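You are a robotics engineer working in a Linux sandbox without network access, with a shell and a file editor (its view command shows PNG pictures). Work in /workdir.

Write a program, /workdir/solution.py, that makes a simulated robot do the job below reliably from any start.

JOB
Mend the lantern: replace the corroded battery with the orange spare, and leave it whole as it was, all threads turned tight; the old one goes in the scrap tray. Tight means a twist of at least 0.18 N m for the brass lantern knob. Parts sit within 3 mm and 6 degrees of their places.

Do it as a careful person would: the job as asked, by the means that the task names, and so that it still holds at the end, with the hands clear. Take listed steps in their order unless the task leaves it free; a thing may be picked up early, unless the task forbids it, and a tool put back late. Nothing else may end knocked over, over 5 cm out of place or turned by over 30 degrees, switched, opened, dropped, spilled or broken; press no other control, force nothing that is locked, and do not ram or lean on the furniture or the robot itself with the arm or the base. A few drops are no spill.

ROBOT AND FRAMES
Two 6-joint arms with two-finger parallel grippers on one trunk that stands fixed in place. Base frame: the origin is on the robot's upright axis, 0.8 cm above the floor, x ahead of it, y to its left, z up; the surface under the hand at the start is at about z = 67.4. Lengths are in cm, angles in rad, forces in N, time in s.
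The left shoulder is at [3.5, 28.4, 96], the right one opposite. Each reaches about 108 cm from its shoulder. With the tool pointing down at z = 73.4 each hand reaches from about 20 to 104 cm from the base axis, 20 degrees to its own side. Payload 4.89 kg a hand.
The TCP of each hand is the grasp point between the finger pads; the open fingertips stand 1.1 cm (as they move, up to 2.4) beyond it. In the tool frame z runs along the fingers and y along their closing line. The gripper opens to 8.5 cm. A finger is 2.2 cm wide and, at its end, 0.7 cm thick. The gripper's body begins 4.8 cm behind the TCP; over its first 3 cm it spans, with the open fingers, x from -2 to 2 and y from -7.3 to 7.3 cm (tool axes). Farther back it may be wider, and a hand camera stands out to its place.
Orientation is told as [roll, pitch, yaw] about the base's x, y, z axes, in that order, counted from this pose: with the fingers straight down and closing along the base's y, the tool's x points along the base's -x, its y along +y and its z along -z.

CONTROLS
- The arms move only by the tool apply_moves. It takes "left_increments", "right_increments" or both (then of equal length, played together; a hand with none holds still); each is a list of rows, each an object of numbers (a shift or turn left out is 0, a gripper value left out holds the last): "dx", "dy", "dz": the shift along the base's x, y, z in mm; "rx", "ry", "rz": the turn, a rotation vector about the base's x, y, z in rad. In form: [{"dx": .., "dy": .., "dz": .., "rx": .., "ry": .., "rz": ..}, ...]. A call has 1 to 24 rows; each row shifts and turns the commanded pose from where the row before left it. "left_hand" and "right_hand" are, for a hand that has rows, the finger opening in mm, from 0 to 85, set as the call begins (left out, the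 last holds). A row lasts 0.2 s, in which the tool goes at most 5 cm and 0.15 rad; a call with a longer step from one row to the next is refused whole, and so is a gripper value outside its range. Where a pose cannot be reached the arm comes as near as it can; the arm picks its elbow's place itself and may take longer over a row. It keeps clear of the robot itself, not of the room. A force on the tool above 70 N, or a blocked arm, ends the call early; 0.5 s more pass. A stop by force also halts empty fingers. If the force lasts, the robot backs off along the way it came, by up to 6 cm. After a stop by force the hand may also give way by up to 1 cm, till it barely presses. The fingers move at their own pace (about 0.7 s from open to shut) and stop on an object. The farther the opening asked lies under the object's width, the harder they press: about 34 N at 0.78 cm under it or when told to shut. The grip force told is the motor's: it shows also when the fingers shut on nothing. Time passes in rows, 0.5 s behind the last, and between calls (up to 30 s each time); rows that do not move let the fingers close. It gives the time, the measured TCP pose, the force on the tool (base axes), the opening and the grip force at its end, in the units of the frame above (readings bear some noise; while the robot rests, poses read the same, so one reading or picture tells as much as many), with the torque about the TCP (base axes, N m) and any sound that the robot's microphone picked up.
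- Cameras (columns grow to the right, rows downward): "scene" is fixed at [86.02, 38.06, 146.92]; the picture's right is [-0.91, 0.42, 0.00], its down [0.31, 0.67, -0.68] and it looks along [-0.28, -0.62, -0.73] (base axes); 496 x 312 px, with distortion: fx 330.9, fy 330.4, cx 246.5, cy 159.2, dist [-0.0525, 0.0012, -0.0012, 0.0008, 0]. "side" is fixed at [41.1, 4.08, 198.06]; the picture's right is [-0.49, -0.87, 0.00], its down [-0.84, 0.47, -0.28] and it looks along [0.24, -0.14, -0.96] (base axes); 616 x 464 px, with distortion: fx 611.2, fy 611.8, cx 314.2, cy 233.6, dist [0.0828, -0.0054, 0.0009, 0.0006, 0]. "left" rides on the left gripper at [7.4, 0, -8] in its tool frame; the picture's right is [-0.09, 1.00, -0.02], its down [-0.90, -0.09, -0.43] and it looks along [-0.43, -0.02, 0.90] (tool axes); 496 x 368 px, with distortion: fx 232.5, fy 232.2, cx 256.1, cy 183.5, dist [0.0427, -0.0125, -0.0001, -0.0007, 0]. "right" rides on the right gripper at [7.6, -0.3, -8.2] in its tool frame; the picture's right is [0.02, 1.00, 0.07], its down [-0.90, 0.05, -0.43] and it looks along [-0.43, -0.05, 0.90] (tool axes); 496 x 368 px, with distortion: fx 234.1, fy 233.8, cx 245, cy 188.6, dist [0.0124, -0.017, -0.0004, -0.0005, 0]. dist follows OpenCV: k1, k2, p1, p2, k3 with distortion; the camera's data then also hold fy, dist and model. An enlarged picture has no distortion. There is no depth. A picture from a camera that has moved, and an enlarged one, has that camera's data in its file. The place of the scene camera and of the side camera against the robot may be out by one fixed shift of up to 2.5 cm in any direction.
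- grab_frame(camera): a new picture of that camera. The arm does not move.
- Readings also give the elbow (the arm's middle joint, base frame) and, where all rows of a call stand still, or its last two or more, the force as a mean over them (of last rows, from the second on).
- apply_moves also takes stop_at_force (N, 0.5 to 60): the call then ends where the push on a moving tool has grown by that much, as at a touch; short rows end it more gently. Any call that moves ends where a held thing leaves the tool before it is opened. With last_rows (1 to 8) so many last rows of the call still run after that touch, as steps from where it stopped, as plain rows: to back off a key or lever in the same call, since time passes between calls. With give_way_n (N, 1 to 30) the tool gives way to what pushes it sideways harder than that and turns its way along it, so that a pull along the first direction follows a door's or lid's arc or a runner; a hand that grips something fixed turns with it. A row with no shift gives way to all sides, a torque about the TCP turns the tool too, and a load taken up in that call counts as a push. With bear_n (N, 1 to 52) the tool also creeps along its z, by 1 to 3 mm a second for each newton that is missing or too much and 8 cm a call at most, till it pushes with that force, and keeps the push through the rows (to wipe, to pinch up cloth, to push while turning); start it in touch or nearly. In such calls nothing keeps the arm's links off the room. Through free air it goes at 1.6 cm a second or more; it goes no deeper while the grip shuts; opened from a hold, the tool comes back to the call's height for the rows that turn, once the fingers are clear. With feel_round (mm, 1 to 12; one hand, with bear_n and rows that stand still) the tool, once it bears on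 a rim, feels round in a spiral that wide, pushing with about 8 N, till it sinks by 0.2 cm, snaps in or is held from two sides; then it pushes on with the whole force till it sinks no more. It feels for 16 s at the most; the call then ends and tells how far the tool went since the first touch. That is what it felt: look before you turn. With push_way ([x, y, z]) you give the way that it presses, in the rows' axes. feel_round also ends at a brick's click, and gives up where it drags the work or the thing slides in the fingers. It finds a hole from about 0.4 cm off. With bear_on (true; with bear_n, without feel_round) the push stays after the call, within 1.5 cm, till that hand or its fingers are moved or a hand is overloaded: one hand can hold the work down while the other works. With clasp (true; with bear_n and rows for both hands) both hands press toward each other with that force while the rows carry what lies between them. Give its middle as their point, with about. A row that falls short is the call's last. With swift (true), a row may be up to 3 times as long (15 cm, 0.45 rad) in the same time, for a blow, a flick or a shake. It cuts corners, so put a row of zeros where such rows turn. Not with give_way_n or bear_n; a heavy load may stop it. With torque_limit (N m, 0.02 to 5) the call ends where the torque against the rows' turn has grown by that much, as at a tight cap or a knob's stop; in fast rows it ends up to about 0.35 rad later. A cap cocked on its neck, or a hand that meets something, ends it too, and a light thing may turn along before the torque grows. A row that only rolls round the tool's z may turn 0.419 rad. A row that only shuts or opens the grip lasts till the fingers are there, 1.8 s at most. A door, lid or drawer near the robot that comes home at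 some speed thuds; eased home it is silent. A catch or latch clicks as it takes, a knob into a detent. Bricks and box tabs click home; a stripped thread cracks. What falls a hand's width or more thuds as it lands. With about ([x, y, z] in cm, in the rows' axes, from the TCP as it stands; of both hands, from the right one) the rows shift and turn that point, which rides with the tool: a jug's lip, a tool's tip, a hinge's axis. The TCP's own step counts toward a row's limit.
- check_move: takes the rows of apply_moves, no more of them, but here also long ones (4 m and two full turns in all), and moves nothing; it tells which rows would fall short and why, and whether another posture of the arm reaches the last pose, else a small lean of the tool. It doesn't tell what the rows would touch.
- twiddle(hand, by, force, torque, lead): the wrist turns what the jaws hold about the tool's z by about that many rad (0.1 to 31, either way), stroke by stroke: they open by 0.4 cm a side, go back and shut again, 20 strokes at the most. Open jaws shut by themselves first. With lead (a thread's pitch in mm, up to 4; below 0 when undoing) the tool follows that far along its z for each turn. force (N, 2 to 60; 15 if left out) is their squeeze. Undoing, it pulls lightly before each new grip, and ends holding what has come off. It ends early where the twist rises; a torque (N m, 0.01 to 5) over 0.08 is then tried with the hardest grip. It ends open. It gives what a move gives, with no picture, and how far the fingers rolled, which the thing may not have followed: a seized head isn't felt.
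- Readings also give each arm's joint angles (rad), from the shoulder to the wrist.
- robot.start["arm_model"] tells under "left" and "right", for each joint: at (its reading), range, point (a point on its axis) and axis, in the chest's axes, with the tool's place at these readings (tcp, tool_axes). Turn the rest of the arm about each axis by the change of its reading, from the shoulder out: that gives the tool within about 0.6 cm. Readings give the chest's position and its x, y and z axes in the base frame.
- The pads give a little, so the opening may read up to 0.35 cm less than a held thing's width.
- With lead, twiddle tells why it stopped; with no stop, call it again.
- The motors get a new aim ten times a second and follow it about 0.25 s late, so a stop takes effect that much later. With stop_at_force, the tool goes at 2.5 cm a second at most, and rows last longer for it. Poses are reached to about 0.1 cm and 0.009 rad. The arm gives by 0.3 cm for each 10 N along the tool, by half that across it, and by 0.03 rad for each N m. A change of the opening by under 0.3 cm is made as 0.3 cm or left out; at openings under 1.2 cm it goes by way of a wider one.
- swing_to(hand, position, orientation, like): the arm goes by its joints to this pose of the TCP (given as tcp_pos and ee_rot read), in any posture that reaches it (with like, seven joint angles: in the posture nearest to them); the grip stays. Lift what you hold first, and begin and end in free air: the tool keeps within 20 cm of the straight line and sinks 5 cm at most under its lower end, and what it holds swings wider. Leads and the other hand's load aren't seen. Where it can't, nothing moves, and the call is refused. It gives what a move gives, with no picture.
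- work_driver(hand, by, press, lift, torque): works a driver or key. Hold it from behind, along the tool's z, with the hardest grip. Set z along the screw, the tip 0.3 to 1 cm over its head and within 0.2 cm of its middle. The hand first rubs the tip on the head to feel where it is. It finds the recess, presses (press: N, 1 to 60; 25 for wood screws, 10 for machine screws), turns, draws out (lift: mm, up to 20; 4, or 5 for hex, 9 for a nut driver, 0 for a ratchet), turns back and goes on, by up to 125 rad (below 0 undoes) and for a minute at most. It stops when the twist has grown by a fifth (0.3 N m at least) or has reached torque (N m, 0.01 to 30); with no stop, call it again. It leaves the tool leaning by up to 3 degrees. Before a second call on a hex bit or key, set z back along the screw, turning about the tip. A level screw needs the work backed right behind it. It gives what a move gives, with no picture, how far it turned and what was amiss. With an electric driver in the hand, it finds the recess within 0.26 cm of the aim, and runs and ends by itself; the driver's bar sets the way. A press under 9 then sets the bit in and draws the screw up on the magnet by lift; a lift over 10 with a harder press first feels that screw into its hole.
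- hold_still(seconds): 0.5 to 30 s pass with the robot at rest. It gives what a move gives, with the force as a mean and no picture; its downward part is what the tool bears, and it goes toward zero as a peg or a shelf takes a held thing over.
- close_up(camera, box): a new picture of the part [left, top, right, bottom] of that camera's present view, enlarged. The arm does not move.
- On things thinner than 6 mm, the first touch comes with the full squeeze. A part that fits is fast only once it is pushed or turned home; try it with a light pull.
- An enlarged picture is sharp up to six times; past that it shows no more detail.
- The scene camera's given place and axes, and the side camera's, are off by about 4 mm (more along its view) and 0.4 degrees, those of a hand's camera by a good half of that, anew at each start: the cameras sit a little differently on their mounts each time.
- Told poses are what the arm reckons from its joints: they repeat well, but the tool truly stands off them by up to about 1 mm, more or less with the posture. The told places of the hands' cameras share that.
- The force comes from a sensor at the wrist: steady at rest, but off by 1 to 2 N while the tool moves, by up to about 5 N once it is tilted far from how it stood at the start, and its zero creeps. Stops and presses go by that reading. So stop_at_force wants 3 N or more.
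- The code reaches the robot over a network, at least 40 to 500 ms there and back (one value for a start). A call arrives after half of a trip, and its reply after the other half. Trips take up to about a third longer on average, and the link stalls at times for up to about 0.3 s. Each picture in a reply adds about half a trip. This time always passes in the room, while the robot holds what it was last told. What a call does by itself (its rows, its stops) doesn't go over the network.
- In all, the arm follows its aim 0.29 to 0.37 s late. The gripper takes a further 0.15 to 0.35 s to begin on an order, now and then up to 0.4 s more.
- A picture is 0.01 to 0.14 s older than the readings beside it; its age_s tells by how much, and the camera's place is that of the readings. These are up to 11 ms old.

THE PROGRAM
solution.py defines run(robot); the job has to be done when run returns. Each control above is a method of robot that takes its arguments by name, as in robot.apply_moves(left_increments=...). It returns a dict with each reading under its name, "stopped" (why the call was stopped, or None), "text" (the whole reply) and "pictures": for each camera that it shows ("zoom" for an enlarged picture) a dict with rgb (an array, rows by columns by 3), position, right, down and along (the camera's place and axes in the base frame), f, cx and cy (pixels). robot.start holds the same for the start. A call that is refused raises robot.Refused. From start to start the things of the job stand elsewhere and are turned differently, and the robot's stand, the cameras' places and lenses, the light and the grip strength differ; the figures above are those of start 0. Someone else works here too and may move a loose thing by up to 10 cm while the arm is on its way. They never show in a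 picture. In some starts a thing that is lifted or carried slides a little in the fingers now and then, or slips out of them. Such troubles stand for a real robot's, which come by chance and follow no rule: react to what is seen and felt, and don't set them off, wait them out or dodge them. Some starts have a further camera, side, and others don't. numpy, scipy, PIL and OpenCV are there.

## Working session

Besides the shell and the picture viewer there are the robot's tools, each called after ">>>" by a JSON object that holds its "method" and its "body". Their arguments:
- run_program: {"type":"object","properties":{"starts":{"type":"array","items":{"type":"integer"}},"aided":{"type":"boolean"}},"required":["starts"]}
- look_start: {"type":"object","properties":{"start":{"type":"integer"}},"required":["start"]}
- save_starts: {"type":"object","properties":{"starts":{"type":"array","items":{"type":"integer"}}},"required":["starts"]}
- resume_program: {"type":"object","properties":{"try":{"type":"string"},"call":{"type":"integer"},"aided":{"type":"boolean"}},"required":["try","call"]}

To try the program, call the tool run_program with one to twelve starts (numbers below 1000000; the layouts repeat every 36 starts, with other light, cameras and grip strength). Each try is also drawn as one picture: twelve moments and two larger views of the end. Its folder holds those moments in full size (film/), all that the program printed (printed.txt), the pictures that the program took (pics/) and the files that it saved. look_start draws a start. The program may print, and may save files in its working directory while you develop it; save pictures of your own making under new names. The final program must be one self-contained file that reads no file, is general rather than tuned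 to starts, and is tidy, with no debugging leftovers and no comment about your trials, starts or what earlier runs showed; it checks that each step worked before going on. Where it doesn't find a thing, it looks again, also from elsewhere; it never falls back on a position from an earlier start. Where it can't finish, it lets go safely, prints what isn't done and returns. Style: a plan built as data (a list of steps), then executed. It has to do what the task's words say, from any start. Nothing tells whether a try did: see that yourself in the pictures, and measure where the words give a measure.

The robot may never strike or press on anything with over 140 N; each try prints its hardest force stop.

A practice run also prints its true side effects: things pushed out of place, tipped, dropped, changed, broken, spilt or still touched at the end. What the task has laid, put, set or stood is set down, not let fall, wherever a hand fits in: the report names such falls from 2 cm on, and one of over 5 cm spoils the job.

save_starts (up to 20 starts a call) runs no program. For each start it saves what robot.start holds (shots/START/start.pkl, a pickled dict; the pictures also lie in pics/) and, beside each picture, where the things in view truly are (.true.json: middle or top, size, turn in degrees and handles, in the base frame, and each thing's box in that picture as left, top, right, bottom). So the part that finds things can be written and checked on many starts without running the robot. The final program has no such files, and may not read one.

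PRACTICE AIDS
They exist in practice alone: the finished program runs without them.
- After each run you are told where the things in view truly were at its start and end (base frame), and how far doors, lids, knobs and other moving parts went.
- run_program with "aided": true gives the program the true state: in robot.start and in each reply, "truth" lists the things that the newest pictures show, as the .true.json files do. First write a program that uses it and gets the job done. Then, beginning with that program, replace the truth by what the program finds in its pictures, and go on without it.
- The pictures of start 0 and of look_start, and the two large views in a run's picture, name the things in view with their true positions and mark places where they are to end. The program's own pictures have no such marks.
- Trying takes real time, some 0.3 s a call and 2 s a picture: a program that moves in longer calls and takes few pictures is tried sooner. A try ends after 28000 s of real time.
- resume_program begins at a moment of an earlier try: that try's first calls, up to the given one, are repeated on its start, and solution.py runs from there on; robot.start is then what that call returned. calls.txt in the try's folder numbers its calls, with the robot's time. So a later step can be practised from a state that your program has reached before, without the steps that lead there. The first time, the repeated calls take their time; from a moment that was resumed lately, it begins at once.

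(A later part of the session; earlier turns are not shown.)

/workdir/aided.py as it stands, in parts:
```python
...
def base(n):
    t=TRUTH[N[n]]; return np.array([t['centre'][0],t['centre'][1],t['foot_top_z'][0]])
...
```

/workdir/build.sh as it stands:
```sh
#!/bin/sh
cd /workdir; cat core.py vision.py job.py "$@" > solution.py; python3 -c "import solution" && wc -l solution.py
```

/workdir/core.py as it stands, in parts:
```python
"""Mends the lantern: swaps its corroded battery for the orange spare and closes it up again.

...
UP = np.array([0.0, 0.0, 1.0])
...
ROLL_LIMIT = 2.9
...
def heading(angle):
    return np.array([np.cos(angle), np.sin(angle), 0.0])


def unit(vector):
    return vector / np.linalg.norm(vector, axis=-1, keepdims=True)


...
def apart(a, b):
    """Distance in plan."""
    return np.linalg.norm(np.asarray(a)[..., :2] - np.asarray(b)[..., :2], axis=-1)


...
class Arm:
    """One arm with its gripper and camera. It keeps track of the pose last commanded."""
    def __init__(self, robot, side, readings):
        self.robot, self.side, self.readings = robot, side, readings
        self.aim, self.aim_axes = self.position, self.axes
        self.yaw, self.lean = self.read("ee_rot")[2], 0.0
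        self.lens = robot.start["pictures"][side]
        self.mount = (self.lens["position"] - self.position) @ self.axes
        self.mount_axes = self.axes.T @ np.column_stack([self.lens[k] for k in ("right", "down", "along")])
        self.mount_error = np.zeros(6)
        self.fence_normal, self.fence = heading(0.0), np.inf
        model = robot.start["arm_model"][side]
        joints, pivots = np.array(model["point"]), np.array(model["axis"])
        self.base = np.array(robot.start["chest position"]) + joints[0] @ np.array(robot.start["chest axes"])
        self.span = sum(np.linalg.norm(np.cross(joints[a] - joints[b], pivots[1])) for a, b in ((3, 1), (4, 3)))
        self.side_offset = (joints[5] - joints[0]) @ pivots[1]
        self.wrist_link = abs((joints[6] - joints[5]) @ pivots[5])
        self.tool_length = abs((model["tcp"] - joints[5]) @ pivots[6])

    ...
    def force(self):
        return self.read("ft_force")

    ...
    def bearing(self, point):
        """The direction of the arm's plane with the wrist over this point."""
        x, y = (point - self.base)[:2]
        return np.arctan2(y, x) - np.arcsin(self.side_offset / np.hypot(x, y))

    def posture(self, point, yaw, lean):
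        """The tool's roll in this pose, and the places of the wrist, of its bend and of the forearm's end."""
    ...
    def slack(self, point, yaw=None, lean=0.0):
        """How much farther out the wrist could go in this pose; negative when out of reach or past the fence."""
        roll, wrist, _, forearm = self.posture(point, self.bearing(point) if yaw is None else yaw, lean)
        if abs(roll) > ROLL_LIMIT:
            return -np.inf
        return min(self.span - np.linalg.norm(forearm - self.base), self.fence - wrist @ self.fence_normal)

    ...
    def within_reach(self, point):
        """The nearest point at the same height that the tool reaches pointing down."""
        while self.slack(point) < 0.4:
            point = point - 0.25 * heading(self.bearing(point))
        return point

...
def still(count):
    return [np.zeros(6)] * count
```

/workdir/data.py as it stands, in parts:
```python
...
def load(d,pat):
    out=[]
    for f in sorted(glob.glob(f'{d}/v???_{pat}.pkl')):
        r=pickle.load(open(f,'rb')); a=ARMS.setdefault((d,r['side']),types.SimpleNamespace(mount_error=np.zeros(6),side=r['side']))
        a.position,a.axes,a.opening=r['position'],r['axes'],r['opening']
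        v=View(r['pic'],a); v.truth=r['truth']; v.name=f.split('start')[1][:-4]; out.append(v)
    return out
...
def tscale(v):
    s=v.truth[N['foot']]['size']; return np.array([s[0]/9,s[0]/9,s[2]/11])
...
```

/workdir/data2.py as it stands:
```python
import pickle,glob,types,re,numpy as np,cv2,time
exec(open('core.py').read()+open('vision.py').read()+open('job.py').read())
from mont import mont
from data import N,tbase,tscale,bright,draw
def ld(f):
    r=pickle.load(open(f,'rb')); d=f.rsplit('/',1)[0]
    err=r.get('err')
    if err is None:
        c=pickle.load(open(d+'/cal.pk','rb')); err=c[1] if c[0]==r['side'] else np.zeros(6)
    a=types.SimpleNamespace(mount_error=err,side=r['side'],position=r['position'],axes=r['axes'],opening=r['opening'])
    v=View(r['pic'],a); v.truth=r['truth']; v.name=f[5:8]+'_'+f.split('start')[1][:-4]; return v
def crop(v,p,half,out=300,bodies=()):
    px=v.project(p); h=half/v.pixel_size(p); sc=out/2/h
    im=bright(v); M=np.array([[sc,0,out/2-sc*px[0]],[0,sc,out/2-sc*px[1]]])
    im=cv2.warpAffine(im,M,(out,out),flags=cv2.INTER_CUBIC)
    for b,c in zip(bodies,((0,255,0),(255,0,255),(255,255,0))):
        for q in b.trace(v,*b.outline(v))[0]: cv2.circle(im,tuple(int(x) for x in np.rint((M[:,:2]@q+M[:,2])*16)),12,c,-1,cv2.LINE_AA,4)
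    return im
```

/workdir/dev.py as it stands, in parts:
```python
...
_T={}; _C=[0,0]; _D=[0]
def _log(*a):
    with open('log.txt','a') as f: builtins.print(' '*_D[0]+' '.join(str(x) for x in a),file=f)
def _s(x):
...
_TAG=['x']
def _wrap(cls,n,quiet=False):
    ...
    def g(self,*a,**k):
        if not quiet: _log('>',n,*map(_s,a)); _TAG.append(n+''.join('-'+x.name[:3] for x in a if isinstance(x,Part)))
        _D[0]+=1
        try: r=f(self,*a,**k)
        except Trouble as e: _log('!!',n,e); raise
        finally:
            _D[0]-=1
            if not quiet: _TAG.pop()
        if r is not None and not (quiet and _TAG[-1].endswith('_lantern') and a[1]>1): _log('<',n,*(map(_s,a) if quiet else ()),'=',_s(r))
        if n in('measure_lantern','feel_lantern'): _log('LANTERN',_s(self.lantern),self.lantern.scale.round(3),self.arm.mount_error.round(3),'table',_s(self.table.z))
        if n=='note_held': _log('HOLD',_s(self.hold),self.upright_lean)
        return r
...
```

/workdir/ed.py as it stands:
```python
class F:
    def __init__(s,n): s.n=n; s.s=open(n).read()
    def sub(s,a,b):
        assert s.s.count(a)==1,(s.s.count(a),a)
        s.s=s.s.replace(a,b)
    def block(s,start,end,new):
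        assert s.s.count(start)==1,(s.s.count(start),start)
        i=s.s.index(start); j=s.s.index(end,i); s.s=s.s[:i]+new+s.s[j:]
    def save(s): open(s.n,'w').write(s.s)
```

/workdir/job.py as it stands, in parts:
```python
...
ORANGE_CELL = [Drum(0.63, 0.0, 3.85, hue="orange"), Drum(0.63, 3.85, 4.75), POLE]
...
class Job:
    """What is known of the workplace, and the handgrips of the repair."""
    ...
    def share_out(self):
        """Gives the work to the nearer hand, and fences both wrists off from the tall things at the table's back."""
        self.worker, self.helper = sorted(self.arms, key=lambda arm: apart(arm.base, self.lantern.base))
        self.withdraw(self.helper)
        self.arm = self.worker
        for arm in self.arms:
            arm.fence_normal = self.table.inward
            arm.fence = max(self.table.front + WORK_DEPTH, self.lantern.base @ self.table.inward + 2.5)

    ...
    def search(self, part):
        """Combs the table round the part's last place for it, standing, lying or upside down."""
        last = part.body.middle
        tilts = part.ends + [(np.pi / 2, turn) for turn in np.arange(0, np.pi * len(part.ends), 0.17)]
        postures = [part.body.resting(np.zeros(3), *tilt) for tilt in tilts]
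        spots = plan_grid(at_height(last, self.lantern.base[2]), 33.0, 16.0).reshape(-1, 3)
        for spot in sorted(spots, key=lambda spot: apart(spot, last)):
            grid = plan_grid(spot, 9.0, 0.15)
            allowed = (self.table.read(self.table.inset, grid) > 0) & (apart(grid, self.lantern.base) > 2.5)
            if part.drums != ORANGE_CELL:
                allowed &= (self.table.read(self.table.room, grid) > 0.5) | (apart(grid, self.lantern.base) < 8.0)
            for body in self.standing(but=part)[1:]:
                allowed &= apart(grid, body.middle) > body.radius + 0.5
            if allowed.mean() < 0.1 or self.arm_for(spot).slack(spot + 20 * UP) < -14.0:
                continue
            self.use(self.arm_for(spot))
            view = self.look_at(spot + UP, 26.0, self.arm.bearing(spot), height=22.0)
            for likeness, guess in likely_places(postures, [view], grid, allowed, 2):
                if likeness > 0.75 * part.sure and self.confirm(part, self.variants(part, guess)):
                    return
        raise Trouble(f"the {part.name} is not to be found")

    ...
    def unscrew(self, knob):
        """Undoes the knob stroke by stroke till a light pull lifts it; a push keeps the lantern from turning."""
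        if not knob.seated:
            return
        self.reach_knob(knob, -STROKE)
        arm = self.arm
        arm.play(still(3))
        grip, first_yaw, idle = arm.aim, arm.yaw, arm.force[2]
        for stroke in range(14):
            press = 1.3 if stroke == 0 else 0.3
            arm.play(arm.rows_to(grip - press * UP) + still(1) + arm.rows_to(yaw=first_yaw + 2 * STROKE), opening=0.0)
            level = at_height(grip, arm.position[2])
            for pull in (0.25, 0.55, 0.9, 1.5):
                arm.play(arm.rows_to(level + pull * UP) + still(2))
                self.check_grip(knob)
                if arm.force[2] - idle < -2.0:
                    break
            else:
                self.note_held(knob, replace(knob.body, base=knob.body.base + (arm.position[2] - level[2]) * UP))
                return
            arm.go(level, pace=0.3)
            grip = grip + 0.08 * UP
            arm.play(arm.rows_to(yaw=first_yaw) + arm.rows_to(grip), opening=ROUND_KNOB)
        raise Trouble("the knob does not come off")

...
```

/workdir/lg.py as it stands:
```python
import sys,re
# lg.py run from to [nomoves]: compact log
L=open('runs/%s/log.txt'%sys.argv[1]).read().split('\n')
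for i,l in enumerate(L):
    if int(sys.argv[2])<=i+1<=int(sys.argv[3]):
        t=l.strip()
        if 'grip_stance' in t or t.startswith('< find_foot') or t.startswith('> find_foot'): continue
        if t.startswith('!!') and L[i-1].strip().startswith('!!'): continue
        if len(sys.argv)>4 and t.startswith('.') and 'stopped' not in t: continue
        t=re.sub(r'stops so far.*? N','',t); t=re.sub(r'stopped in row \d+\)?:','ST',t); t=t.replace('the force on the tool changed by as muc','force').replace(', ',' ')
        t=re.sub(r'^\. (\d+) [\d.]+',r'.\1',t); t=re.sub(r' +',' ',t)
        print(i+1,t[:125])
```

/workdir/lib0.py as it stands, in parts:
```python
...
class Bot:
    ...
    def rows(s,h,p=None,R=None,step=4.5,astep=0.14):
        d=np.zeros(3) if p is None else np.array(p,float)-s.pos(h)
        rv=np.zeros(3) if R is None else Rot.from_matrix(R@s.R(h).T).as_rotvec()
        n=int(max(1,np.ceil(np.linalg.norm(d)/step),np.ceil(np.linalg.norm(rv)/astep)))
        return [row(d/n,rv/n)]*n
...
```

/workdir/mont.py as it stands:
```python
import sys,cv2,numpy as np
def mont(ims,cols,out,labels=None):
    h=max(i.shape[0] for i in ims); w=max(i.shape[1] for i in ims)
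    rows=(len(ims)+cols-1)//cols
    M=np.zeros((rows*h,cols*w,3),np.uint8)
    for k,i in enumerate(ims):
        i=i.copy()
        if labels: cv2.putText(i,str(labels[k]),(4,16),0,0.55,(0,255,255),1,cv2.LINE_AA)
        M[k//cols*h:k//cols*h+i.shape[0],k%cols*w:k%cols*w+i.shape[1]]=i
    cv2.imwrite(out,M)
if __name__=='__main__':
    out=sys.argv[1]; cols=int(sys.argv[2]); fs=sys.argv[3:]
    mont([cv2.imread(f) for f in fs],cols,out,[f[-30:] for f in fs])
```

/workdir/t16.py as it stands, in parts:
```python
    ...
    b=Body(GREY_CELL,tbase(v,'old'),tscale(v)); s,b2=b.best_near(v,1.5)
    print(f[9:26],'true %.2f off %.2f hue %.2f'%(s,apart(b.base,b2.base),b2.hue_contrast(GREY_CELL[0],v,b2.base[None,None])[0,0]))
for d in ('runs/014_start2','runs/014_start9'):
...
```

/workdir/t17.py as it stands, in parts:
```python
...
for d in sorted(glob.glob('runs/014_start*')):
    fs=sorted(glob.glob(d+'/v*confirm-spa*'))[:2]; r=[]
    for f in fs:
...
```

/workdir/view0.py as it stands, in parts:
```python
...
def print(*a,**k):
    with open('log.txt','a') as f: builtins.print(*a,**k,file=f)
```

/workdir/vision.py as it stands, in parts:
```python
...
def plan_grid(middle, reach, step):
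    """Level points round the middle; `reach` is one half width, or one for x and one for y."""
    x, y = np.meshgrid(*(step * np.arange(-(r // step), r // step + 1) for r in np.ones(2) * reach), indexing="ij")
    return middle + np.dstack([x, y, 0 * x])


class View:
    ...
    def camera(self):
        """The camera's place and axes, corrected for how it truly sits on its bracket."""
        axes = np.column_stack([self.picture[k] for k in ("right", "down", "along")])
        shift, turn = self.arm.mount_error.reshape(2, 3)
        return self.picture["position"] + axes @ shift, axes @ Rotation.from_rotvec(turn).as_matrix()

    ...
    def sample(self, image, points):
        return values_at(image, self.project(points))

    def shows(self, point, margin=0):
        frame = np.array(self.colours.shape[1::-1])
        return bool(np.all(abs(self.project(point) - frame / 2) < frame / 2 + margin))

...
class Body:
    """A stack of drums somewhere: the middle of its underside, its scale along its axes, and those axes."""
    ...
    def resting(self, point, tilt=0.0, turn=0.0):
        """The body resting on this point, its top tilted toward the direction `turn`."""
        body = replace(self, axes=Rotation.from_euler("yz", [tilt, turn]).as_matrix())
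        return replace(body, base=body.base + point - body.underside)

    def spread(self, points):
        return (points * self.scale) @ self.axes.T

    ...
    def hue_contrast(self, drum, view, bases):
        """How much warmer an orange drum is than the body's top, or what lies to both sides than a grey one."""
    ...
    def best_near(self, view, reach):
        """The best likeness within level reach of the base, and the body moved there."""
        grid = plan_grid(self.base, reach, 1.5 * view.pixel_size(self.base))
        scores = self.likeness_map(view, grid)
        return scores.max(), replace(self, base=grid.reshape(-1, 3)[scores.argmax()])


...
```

```bash
cd /workdir && cat > t18.py <<'EOF'
from data2 import *
ims=[];labs=[]
def poses(v,name,drums):
    t=v.truth[name]; c=np.array(t['centre']); sc=tscale(v.truth)
    b=Body(drums,np.zeros(3),sc)
    tl=[(0,0),(np.pi,0)] if abs(t['tilt']-90)>45 else [(np.pi/2,a) for a in np.arange(0,6.28,0.06)]
    if name=='orange spare' and t['tilt']<10: tl=[(0,0)]
    out=[]
    for x in tl:
        q=b.resting(c,*x); q=replace(q,base=q.base+c-q.middle); out.append(q.best_near(v,0.4))
    return max(out,key=lambda r:r[0])
def strips(b,v):
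    drum=b.drums[0]; bases=b.base[None,None]
    across = drum.radius * unit(np.cross((v.camera[0] - b.base) @ b.axes, UP))
    S=np.array([[v.sample(v.warmth, bases + b.spread(z * UP + o * across))[0,0] for z in (0.5,1.2,1.9,2.6,3.3,4.4)] for o in (-1.7,-0.6, 0.0, 0.6,1.7)])
    return S,v.sample(v.warmth,bases+b.height*b.axis)[0,0]
if __name__=='__main__':
  fs=[(f,'corroded battery') for n in(21,66,67,68,69,77,82,85) for f in glob.glob('runs/020_start2/v%03d*'%n)]
  for d in sorted(glob.glob('runs/020_*'))+glob.glob('runs/019_*')+['runs/014_start%d'%k for k in(4,6,7,8,15,16,19)]:
    g=sorted(glob.glob(d+'/v*confirm-spa*'))
    if d.endswith('020_start2'): g=g[:4]
    fs.append((g[-1],'orange spare'))
  for f,name in fs:
    v=ld(f); s,b=poses(v,name,ORANGE_CELL); S,top=strips(b,v)
    print(v.name[:11],name[:3],'%.2f'%s,'hue %.2f'%b.hue_contrast(b.drums[0],v,b.base[None,None])[0,0],'body',np.median(S[1:4,1:5],axis=(0,1)).round(2),'band',np.median(S[1:4,5],axis=0).round(2),'top',top.round(2),'side',np.median(S[::4,:5],axis=(0,1)).round(2),'all',np.median(v.warmth,axis=(0,1)).round(2))
    ims.append(crop(v,b.middle,3.2,130)); labs.append(v.name[:11])
  mont(ims,10,'v/a.png',labs)
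EOF
python3 t18.py
```

```text
Traceback (most recent call last):
  File "/workdir/t18.py", line 24, in <module>
    v=ld(f); s,b=poses(v,name,ORANGE_CELL); S,top=strips(b,v)
                 ~~~~~^^^^^^^^^^^^^^^^^^^^
  File "/workdir/t18.py", line 4, in poses
    t=v.truth[name]; c=np.array(t['centre']); sc=tscale(v.truth)
                                                 ~~~~~~^^^^^^^^^
  File "/workdir/data.py", line 17, in tscale
    s=v.truth[N['foot']]['size']; return np.array([s[0]/9,s[0]/9,s[2]/11])
      ^^^^^^^
AttributeError: 'dict' object has no attribute 'truth'
```

View /workdir/v/a.png

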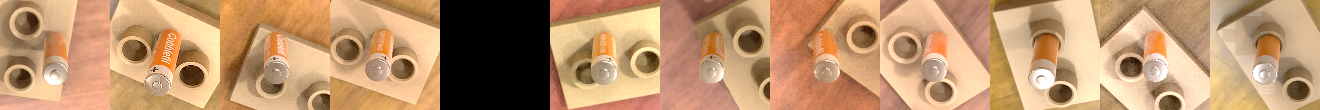

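```bash
cd /workdir && sed -i 's/tscale(v.truth)/tscale(v)/' t18.py && python3 t18.py
```

```text
020_2/v021_ cor 0.44 hue 0.35 body [0.2  0.38] band [0.08 0.17] top [0.07 0.15] side [0.7  0.25] all [0.7  0.24]
020_2/v066_ cor 0.41 hue 0.34 body [0.11 0.28] band [0.12 0.32] top [0.11 0.32] side [0.8  0.28] all [0.76 0.26]
020_2/v067_ cor 0.30 hue 0.28 body [0.09 0.21] band [0.08 0.16] top [0.07 0.13] side [0.95 0.4 ] all [0.93 0.39]
020_2/v068_ cor 0.27 hue 0.33 body [0.07 0.29] band [0.04 0.15] top [0.07 0.14] side [0.69 0.27] all [0.68 0.25]
020_2/v069_ cor 0.42 hue 0.45 body [0.07 0.3 ] band [0.04 0.14] top [0.01 0.13] side [0.68 0.25] all [0.67 0.24]
020_2/v077_ cor 0.41 hue 0.34 body [0.07 0.27] band [0.   0.14] top [0.14 0.18] side [0.66 0.22] all [0.64 0.22]
020_2/v082_ cor 0.24 hue 0.19 body [0.21 0.47] band [0.23 0.45] top [0.11 0.38] side [0.67 0.26] all [0.67 0.28]
020_2/v085_ cor 0.33 hue 0.28 body [0.21 0.4 ] band [0.06 0.17] top [0.05 0.17] side [0.67 0.26] all [0.67 0.25]
020_0/v024_ ora 0.40 hue 0.54 body [0.46 0.45] band [0.17 0.18] top [0.2  0.21] side [0.26 0.35] all [0.45 0.3 ]
020_1/v024_ ora 0.39 hue 0.55 body [0.45 0.33] band [0.21 0.12] top [0.22 0.14] side [0.28 0.24] all [0.51 0.35]
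020_11/v026 ora 0.41 hue 0.42 body [0.35 0.37] band [0.19 0.27] top [0.2  0.28] side [0.29 0.71] all [0.26 0.65]
020_12/v024 ora 0.38 hue 0.52 body [0.4  0.81] band [0.13 0.33] top [0.14 0.37] side [0.21 0.53] all [0.23 1.14]
020_13/v024 ora 0.43 hue 0.50 body [0.5 0.8] band [0.11 0.17] top [0.08 0.16] side [0.18 0.28] all [0.31 0.6 ]
020_14/v027 ora 0.49 hue 0.55 body [0.41 0.32] band [0.31 0.29] top [0.31 0.31] side [0.39 0.58] all [0.37 0.56]
020_17/v024 ora 0.40 hue 0.48 body [0.4  0.35] band [0.24 0.2 ] top [0.27 0.19] side [0.29 0.33] all [0.3  0.64]
020_18/v026 ora 0.31 hue 0.57 body [0.61 0.55] band [0.29 0.21] top [0.3  0.24] side [0.35 0.37] all [0.55 0.59]
020_2/v026_ ora 0.42 hue 0.40 body [0.32 0.39] band [0.16 0.3 ] top [0.18 0.33] side [0.21 0.41] all [0.66 0.26]
020_3/v024_ ora 0.39 hue 0.51 body [0.36 0.42] band [0.19 0.25] top [0.19 0.25] side [0.31 0.28] all [0.44 0.23]
020_5/v024_ ora 0.45 hue 0.47 body [0.56 0.6 ] band [0.25 0.22] top [0.25 0.25] side [0.3  0.38] all [0.44 0.24]
020_9/v027_ ora 0.46 hue 0.53 body [0.34 0.35] band [0.19 0.15] top [0.21 0.16] side [0.36 0.47] all [0.33 0.68]
019_7/v026_ ora 0.52 hue 0.47 body [0.35 0.42] band [0.19 0.22] top [0.19 0.22] side [0.38 1.24] all [0.35 1.13]
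019_10/v024 ora 0.36 hue 0.55 body [0.4  0.69] band [0.02 0.2 ] top [-0.01  0.18] side [0.13 0.32] all [0.33 0.52]
014_4/v023_ ora 0.39 hue 0.53 body [0.64 0.71] band [0.24 0.23] top [0.22 0.23] side [0.49 0.35] all [0.59 0.44]
014_6/v024_ ora 0.47 hue 0.63 body [0.5  0.36] band [0.26 0.19] top [0.27 0.2 ] side [0.3  0.29] all [0.44 0.24]
014_7/v035_ ora 0.51 hue 0.51 body [0.64 1.  ] band [0.1 0.1] top [0.15 0.24] side [0.34 1.04] all [0.32 0.9 ]
014_8/v024_ ora 0.42 hue 0.57 body [0.45 0.42] band [0.17 0.12] top [0.2  0.13] side [0.21 0.21] all [0.27 0.35]
014_15/v026 ora 0.36 hue 0.40 body [0.41 0.37] band [0.23 0.27] top [0.24 0.28] side [0.32 0.45] all [0.49 0.71]
014_16/v026 ora 0.49 hue 0.49 body [0.42 0.48] band [0.21 0.18] top [0.2  0.21] side [0.38 0.65] all [0.37 0.66]
014_19/v028 ora 0.39 hue 0.47 body [0.53 0.42] band [0.25 0.19] top [0.27 0.22] side [0.31 0.33] all [0.52 0.44]
```

View /workdir/v/a.png

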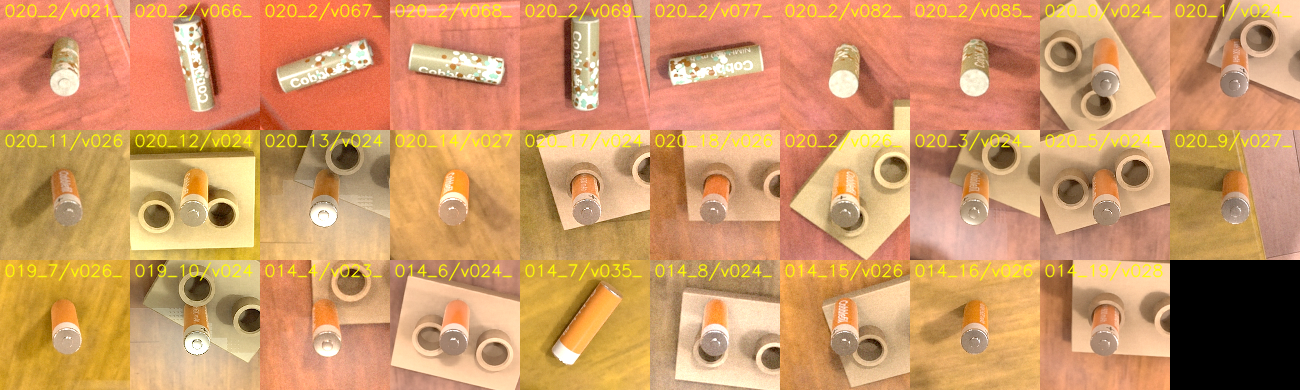

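```bash
cd /workdir && cat > t19.py <<'EOF'
from t18 import *
import data2
fs=[(f,'corroded battery') for n in(21,22,66,67,68,69,77,78,82,83,85,86) for f in glob.glob('runs/020_start2/v%03d*'%n)]
for d in sorted(glob.glob('runs/020_*'))+glob.glob('runs/019_*')+['runs/014_start%d'%k for k in(4,6,7,8,15,16,19)]:
    g=sorted(glob.glob(d+'/v*confirm-spa*'))
    if d.endswith('020_start2'): g=g[:4]
    fs+=[(x,'orange spare') for x in g[-4:]]
R={}
for f,name in fs:
    v=ld(f)
    if not v.shows(np.array(v.truth[name]['centre']),-40): continue
    s,b=poses(v,name,ORANGE_CELL); drum=b.drums[0]
    bases=plan_grid(b.base,0.11,0.1) if name[0]=='c' else b.base[None,None]
    across = drum.radius * unit(np.cross((v.camera[0] - b.base) @ b.axes, UP))
    top=v.sample(v.warmth,bases+b.height*b.axis)
    for zs in((0,3.85,5),(1.4,3.6,5),(2,3.6,5)):
      for o in(0.6,0.7):
        S=np.array([v.sample(v.warmth, bases + b.spread(z * UP + k*o * across)) for z in np.linspace(*zs) for k in (-1,0,1)])
        for q in(100,80,65,50):
            R.setdefault((zs[0],o,q,'minmin'),{}).setdefault(name[0],[]).append((np.percentile(S.min(-1),q,axis=0)-top.min(-1)).max())
            R.setdefault((zs[0],o,q,'diff'),{}).setdefault(name[0],[]).append((np.percentile((S-top).min(-1),q,axis=0)).max())
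for k,r in sorted(R.items(),key=lambda kr:max(kr[1]['c'])-np.sort(kr[1]['o'])[1])[:9]: print(k,'old',np.sort(r['c'])[-3:].round(2),'spare',np.sort(r['o'])[:5].round(2),np.median(r['o']).round(2),len(r['o']))
EOF
python3 t19.py
```

```text
(0, 0.6, 80, 'diff') old [0.22 0.24 0.26] spare [0.19 0.22 0.25 0.28 0.28] 0.44 84
(0, 0.6, 65, 'diff') old [0.19 0.19 0.19] spare [0.14 0.15 0.18 0.19 0.19] 0.39 84
(1.4, 0.6, 80, 'diff') old [0.21 0.23 0.24] spare [0.13 0.2  0.2  0.2  0.22] 0.42 84
(0, 0.7, 65, 'diff') old [0.19 0.19 0.2 ] spare [0.14 0.14 0.16 0.16 0.21] 0.38 84
(1.4, 0.7, 80, 'diff') old [0.26 0.27 0.28] spare [0.15 0.21 0.22 0.25 0.26] 0.42 84
(0, 0.7, 80, 'diff') old [0.24 0.24 0.28] spare [0.18 0.19 0.25 0.26 0.26] 0.42 84
(1.4, 0.7, 65, 'diff') old [0.21 0.21 0.22] spare [0.11 0.12 0.13 0.14 0.16] 0.33 84
(1.4, 0.6, 65, 'diff') old [0.17 0.19 0.19] spare [0.05 0.07 0.08 0.08 0.09] 0.32 84
(2, 0.6, 80, 'diff') old [0.22 0.23 0.25] spare [0.   0.12 0.12 0.13 0.13] 0.33 84
```

```bash
cd /workdir && python3 - <<'EOF'
import pickle,glob
for s in (13,17):
  last=None
  for f in sorted(glob.glob('/workdir/runs/020_start%d/v*.pkl'%s))[9:]:
    T=pickle.load(open(f,'rb'))['truth']
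    s=T['cast lantern foot']['yaw']
    if s!=last: print(f[-18:],s,end='; ')
    last=s
  print()
EOF
n=$(grep -n "^> unscrew" runs/020_start13/log.txt | head -1 | cut -d: -f1); python3 lg.py 020_start13 $((n+8)) $((n+22)); n=$(grep -n "^> screw_down" runs/020_start13/log.txt | head -1 | cut -d: -f1); python3 lg.py 020_start13 $((n+8)) $((n+50)) | cut -d' ' -f2,5- 
```

```text
easure_lantern.pkl -59.0; v017_find_foot.pkl -143.0; v045_find_foot.pkl -144.0; 
easure_lantern.pkl -71.0; v017_find_foot.pkl -69.0; v040_find_foot.pkl -75.0; v042_find_foot.pkl -78.0; v043_find_foot.pkl -76.0; v045_find_foot.pkl -82.0; 
60 .39 l [75.88 13.2 79.52] [0.0 -2.993] F [-0.4 -0.3 1.6] T 0.03 w 3.32
61 .40 l [75.88 13.2 79.53] [0.0 -2.993] F [-0.5 -0.4 1.7] T 0.02 w 3.32
62 .41 l [75.88 13.08 79.42] [0.0 -2.993] F [-0.3 -0.1 1.6] T 0.0 w 3.32
63 < reach_knob = 0.09
64 .42 l [75.88 13.09 79.42] [0.0 -2.993] F [-0.5 -0.2 1.7] T 0.0 w 3.32
65 .43 l [75.91 13.1 79.51] [-0.002 2.559] F [-9.0 2.3 29.2] T -0.04 w 2.12
66 .44 l [75.91 13.1 79.51] [-0.002 2.56] F [0.3 -0.3 -4.0] T -0.01 w 2.12
67 .45 l [75.91 13.1 79.51] [-0.002 2.56] F [-0.8 -0.1 1.1] T -0.01 w 2.12
68 .46 l [75.92 13.1 79.54] [0.0 -2.999] F [0.5 -0.4 1.0] T -0.02 w 3.36
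69 .47 l [75.93 13.09 79.63] [-0.002 2.56] F [-3.0 0.0 8.7] T -0.06 w 2.16
70 .48 l [75.93 13.09 79.63] [-0.002 2.562] F [-0.1 -0.5 -4.9] T -0.05 w 2.16
71 .49 l [75.93 13.09 79.63] [-0.002 2.562] F [-1.3 -0.2 0.8] T -0.06 w 2.16
72 .50 l [75.91 13.1 79.58] [-0.002 -2.993] F [-0.9 0.3 0.1] T -0.01 w 3.28
73 .51 l [75.93 13.1 79.67] [-0.002 2.558] F [-2.9 0.7 9.3] T -0.03 w 2.16
74 .52 l [75.93 13.1 79.67] [-0.002 2.562] F [0.4 0.1 -4.2] T -0.01 w 2.16
< (0.52,0.60)
.213 13.15 79.98] [-0.002 2.562] F [-0.3 -0.1 0.2] T -0.01 w 3.32
.214 13.19 79.96] [-0.002 2.562] F [-0.3 -0.1 0.2] T 0.0 w 3.32
.215 13.1 79.97] [-0.002 2.562] F [-0.1 0.0 0.7] T 0.0 w 3.32
.216 13.06 80.06] [0.0 2.562] F [-0.2 -0.5 0.7] T -0.02 w 3.32
.217 13.16 79.95] [0.0 2.562] F [-0.1 -0.8 0.8] T -0.02 w 3.32
< 0.60
.218 13.11 79.95] [0.0 2.562] F [-4.1 -2.7 12.6] T -0.01 w 2.12
.219 13.14 79.91] [0.0 -0.215] F [-3.4 -2.7 10.9] T 0.0 w 2.12
.220 13.12 79.89] [0.0 -2.994] F [-4.5 -1.9 10.5] T 0.03 w 2.12
.221 13.13 79.9] [0.0 -2.998] F [-1.8 -2.9 0.7] T 0.02 w 2.12
.222 13.14 79.9] [-0.002 2.56] F [0.2 -0.1 0.8] T -0.03 w 3.36
.223 13.12 79.91] [0.0 2.559] F [-3.6 -1.9 12.9] T -0.01 w 2.16
.224 13.13 79.87] [0.0 -0.217] F [-3.4 0.5 12.5] T 0.0 w 2.16
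.225 13.13 79.81] [0.002 -2.999] F [0.4 -0.2 10.5] T 0.01 w 2.16
.226 13.13 79.82] [0.0 -3.002] F [0.3 -0.2 1.2] T 0.01 w 2.16
.227 13.16 79.81] [-0.002 2.559] F [-0.4 -0.3 0.8] T -0.01 w 3.28
.228 13.15 79.82] [0.0 2.557] F [-3.7 0.8 12.9] T 0.0 w 2.16
.229 13.12 79.78] [-0.001 -0.22] F [0.6 0.0 12.9] T -0.01 w 2.16
.230 13.14 79.74] [-0.003 -3.005] F [-3.3 -1.5 10.2] T 0.02 w 2.16
.231 13.14 79.74] [-0.003 -3.005] F [-0.1 -0.3 0.8] T 0.0 w 2.16
.232 13.19 79.69] [0.002 2.553] F [0.2 0.1 0.4] T 0.0 w 3.28
.233 13.18 79.69] [0.002 2.553] F [-3.1 1.2 12.4] T 0.0 w 2.16
.234 13.12 79.66] [-0.003 -0.225] F [-0.2 -0.7 9.6] T -0.01 w 2.16
.235 13.12 79.6] [-0.004 -3.009] F [-4.2 -2.1 10.3] T 0.01 w 2.16
.236 13.12 79.6] [-0.004 -3.011] F [-1.1 -3.2 0.9] T 0.0 w 2.16
.237 13.17 79.61] [-0.003 2.546] F [0.5 0.2 0.5] T -0.01 w 3.28
.238 13.17 79.61] [-0.003 2.546] F [-2.8 1.3 12.4] T -0.01 w 2.2
.239 13.12 79.59] [-0.005 -0.23] F [-0.4 -1.0 12.0] T 0.01 w 2.2
.240 13.15 79.54] [-0.004 -3.009] F [-4.0 -1.7 12.5] T -0.01 w 2.2
.241 13.15 79.55] [-0.004 -3.009] F [-0.1 -0.6 1.0] T -0.01 w 2.2
.242 13.2 79.54] [-0.002 2.548] F [-0.5 0.0 0.8] T -0.01 w 3.28
.243 13.21 79.54] [-0.002 2.548] F [-3.7 1.0 12.9] T -0.02 w 2.12
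.244 13.11 79.49] [-0.005 -0.236] F [2.3 -0.6 11.3] T 0.03 w 2.12
.245 13.13 79.45] [-0.004 -3.014] F [-3.1 -1.3 11.0] T -0.01 w 2.12
.246 13.13 79.45] [-0.003 -3.016] F [0.1 -0.3 1.2] T -0.02 w 2.12
.247 13.19 79.46] [0.0 2.543] F [-0.3 -0.7 0.1] T 0.0 w 3.36
.248 13.2 79.46] [0.0 2.543] F [-3.9 0.5 12.4] T 0.02 w 2.16
.249 13.13 79.42] [-0.005 -0.235] F [2.5 -1.3 8.9] T 0.01 w 2.16
.250 13.14 79.38] [-0.004 -3.019] F [-3.5 -1.1 10.3] T 0.02 w 2.16
.251 13.14 79.38] [-0.004 -3.021] F [-0.8 -2.4 0.7] T 0.03 w 2.16
.252 13.16 79.47] [0.0 2.541] F [0.4 -0.5 0.2] T -0.01 w 3.28
.253 13.2 79.48] [0.0 2.541] F [-2.7 0.8 12.7] T 0.0 w 2.16
```

```bash
cd /workdir && python3 lg.py 020_start13 75 112 | cut -d' ' -f2- | cut -c1-90; python3 - <<'EOF'
import pickle,glob
for f in sorted(glob.glob('/workdir/runs/020_start13/v*.pkl'))[13:19]:
    T=pickle.load(open(f,'rb'))['truth']
    print(f[-20:],[T[n]['yaw'] for n in('cast lantern foot','clear lantern globe','solar lantern hood','brass lantern knob')],T['cast lantern foot']['centre'])
EOF
```

```text
.53 l [75.93 13.1 79.67] [-0.002 2.562] F [-0.8 0.3 1.3] T -0.02 w 2.16
.54 l [75.92 13.11 79.66] [-0.002 -2.997] F [0.1 -0.7 0.5] T -0.03 w 3.28
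.55 l [75.93 13.07 79.75] [-0.003 2.559] F [-3.0 -0.3 9.2] T -0.03 w 2.16
.56 l [75.92 13.07 79.75] [-0.003 2.56] F [0.2 -1.1 -4.3] T -0.03 w 2.16
.57 l [75.93 13.07 79.75] [-0.003 2.56] F [-0.8 -0.7 0.8] T -0.03 w 2.12
.58 l [75.94 13.08 79.72] [-0.003 -2.996] F [-0.3 -0.1 0.4] T 0.0 w 3.36
.59 l [75.91 13.1 79.81] [-0.002 2.564] F [0.6 -0.7 5.9] T -0.02 w 2.2
.60 l [75.89 13.11 79.81] [-0.004 2.566] F [0.6 -0.8 -4.8] T -0.01 w 2.2
.61 l [75.89 13.11 79.81] [-0.004 2.566] F [-1.3 -0.4 0.3] T 0.0 w 2.2
.62 l [75.88 13.12 79.85] [0.0 -2.997] F [-0.5 0.0 1.2] T -0.01 w 3.28
.63 l [75.9 13.08 79.92] [-0.003 2.564] F [-2.7 1.3 8.7] T -0.05 w 2.12
.64 l [75.9 13.08 79.93] [-0.003 2.566] F [0.4 0.1 -4.4] T -0.01 w 2.12
.65 l [75.9 13.09 79.92] [-0.003 2.567] F [-1.0 0.4 2.7] T 0.0 w 2.12
.66 l [75.9 13.11 79.87] [-0.001 -2.993] F [0.6 -0.2 0.4] T 0.0 w 3.36
.67 l [75.93 13.12 79.89] [0.0 2.564] F [-1.7 -0.7 6.7] T -0.04 w 2.16
.68 l [75.88 13.1 80.07] [-0.001 2.566] F [0.1 -1.1 0.0] T -0.02 w 2.16
.69 l [75.87 13.1 80.36] [-0.001 2.566] F [0.3 -0.3 0.2] T -0.01 w 2.16
.70 l [75.87 13.12 80.72] [-0.001 2.566] F [0.1 -0.5 0.1] T -0.03 w 2.16
.71 l [75.87 13.12 81.28] [-0.001 2.566] F [0.0 -0.1 -0.5] T -0.02 w 2.16
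.72 l [75.87 13.12 79.9] [-0.001 2.566] F [-0.8 -0.1 3.2] T -0.01 w 2.16
.73 l [75.89 13.1 80.01] [-0.002 -2.998] F [-0.2 0.2 0.9] T 0.01 w 3.28
.74 l [75.86 13.12 79.67] [-0.003 2.558] F [-0.6 0.5 1.6] T -0.22 w 2.12
.75 l [75.88 13.1 79.87] [-0.001 2.564] F [-0.5 0.0 0.6] T -0.02 w 2.12
.76 l [75.88 13.11 80.13] [-0.001 2.564] F [-0.1 -0.6 -0.1] T -0.02 w 2.12
.77 l [75.9 13.11 80.55] [-0.001 2.564] F [-0.6 -0.3 -0.3] T -0.02 w 2.12
.78 l [75.88 13.12 81.14] [-0.001 2.564] F [-0.1 0.1 -0.3] T -0.01 w 2.12
> note_held knob B[75.9 13.14 78.61]
HOLD B[ 0.01 -0. 2.53][ 0. 0. -1.] -0.0
> put_aside knob
> take knob
> set_down
> lower [86.01 7.75 69.85] 0.31 0.00
.79 l [86.02 7.65 82.11] [0.0 0.309] F [-0.2 0.3 -0.3] T -0.02 w 2.12
.80 l [86.01 7.65 71.27] [0.0 0.31] F [0.0 -0.4 0.3] T -0.02 w 2.12
> sink 69.85
.81 l [86.04 7.64 69.78] [0.0 0.31] F [-0.4 -0.4 2.0] T -0.02 w 2.12 ST forceh
< sink = True
< lower = True
3/v013_find_foot.pkl [-59.0, -59.0, -59.0, 115.0] [75.9, 13.1, 72.6]
v014_confirm-spa.pkl [-59.0, -59.0, -59.0, 115.0] [75.9, 13.1, 72.6]
v015_confirm-spa.pkl [-59.0, -59.0, -59.0, 115.0] [75.9, 13.1, 72.6]
3/v016_find_foot.pkl [-59.0, -59.0, -59.0, 115.0] [75.9, 13.1, 72.6]
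3/v017_find_foot.pkl [-143.0, -154.0, -155.0, -28.0] [75.9, 13.1, 72.6]
3/v018_find_foot.pkl [-143.0, -154.0, -162.0, -28.0] [75.9, 13.1, 72.6]
```

```bash
cd /workdir && cat > e1.py <<'EOF'
from ed import F
c=F('core.py')
c.sub("self.fence_normal, self.fence = heading(0.0), np.inf","self.fence_normal, self.fence, self.floor = heading(0.0), np.inf, -np.inf")
c.sub('''        roll, wrist, _, forearm = self.posture(point, self.bearing(point) if yaw is None else yaw, lean)
        if abs(roll) > ROLL_LIMIT:''','''        roll, wrist, _, forearm = self.posture(point, self.bearing(point) if yaw is None else yaw, lean)
        if abs(roll) > ROLL_LIMIT or forearm[2] < self.floor:''')
c.sub('''        while self.slack(point) < 0.4:
''','''        while self.slack(point) < 0.4:
''')
c.save()
j=F('job.py')
j.sub("arm.fence_normal = self.table.inward","arm.floor, arm.fence_normal = self.table.z + 10.0, self.table.inward")
j.sub("if arm.force[2] - idle < -2.0:","if arm.force[2] - idle < -3.5:")
j.sub('''            if part.drums != ORANGE_CELL:
''','''            if part.drums == ORANGE_CELL:
                allowed &= apart(grid, self.tray) > 7.0
            else:
''')
j.save()
d=F('dev.py')
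d.sub("if r is not None and not (quiet and _TAG[-1].endswith('_lantern') and a[1]>1):","if r is not None and not (quiet and _TAG[-1].endswith('_lantern') and a[1]>1) and not (n=='best_near' and _TAG[-1].startswith('confirm')):")
d.sub("        if n=='note_held':","""        if n=='confirm' and r:
            t=_T.get({'knob':'brass lantern knob','hood':'solar lantern hood','globe':'clear lantern globe','spare':'orange spare'}.get(a[0].name,'corroded battery'),{})
            _log('FOUND',_s(a[0].body.middle),_s(a[0].body.axis),'true',t.get('centre'),t.get('tilt'))
        if n=='note_held':""")
d.save()
EOF
python3 e1.py; cat > inj.py <<'EOF'


# ---- practice only: opens the fingers in mid carry to exercise the recovery
_I=dict(rows=None,seen=set(),rng=None,open=None)
_P=dict(knob=.3,hood=.3,globe=.3,spare=.4); _P['old battery']=.4
_nh,_lg,_sd=Job.note_held,Job.let_go,Arm.send
def _note(self,part,body):
    key=(part.name,part.seated); _nh(self,part,body)
    if _I['rng'] is None: _I['rng']=np.random.default_rng(int(1000*sum(self.arm.robot.start['left_tcp_pos']))+SEED)
    if key not in _I['seen']:
        _I['seen'].add(key); u,n=_I['rng'].random(),_I['rng'].integers(8,42)
        if u<_P[part.name]: _I['rows'],_I['name']=int(n),part.name
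def _let(self,*a,**k): _I['rows']=None; return _lg(self,*a,**k)
def _send(self,rows,opening=None,**stops):
    if opening is not None: _I['open']=opening
    n=_I['rows']
    if n is None or n>=len(rows):
        if n is not None: _I['rows']-=len(rows)
        return _sd(self,rows,opening,**stops)
    _I['rows']=None
    if n and _sd(self,rows[:n],opening,**stops): return self.readings['stopped']
    z=self.position
    _sd(self,rows[n:n+4],self.opening+0.4); _sd(self,still(2),_I['open'])
    builtins.print('DROP',_I['name']); _log('DROP',_I['name'],z,self.position)
    return 'left the tool'
Job.note_held,Job.let_go,Arm.send=_note,_let,_send
SEED=1
EOF
./build.sh dev.py inj.py
```

```text
1475 solution.py
```

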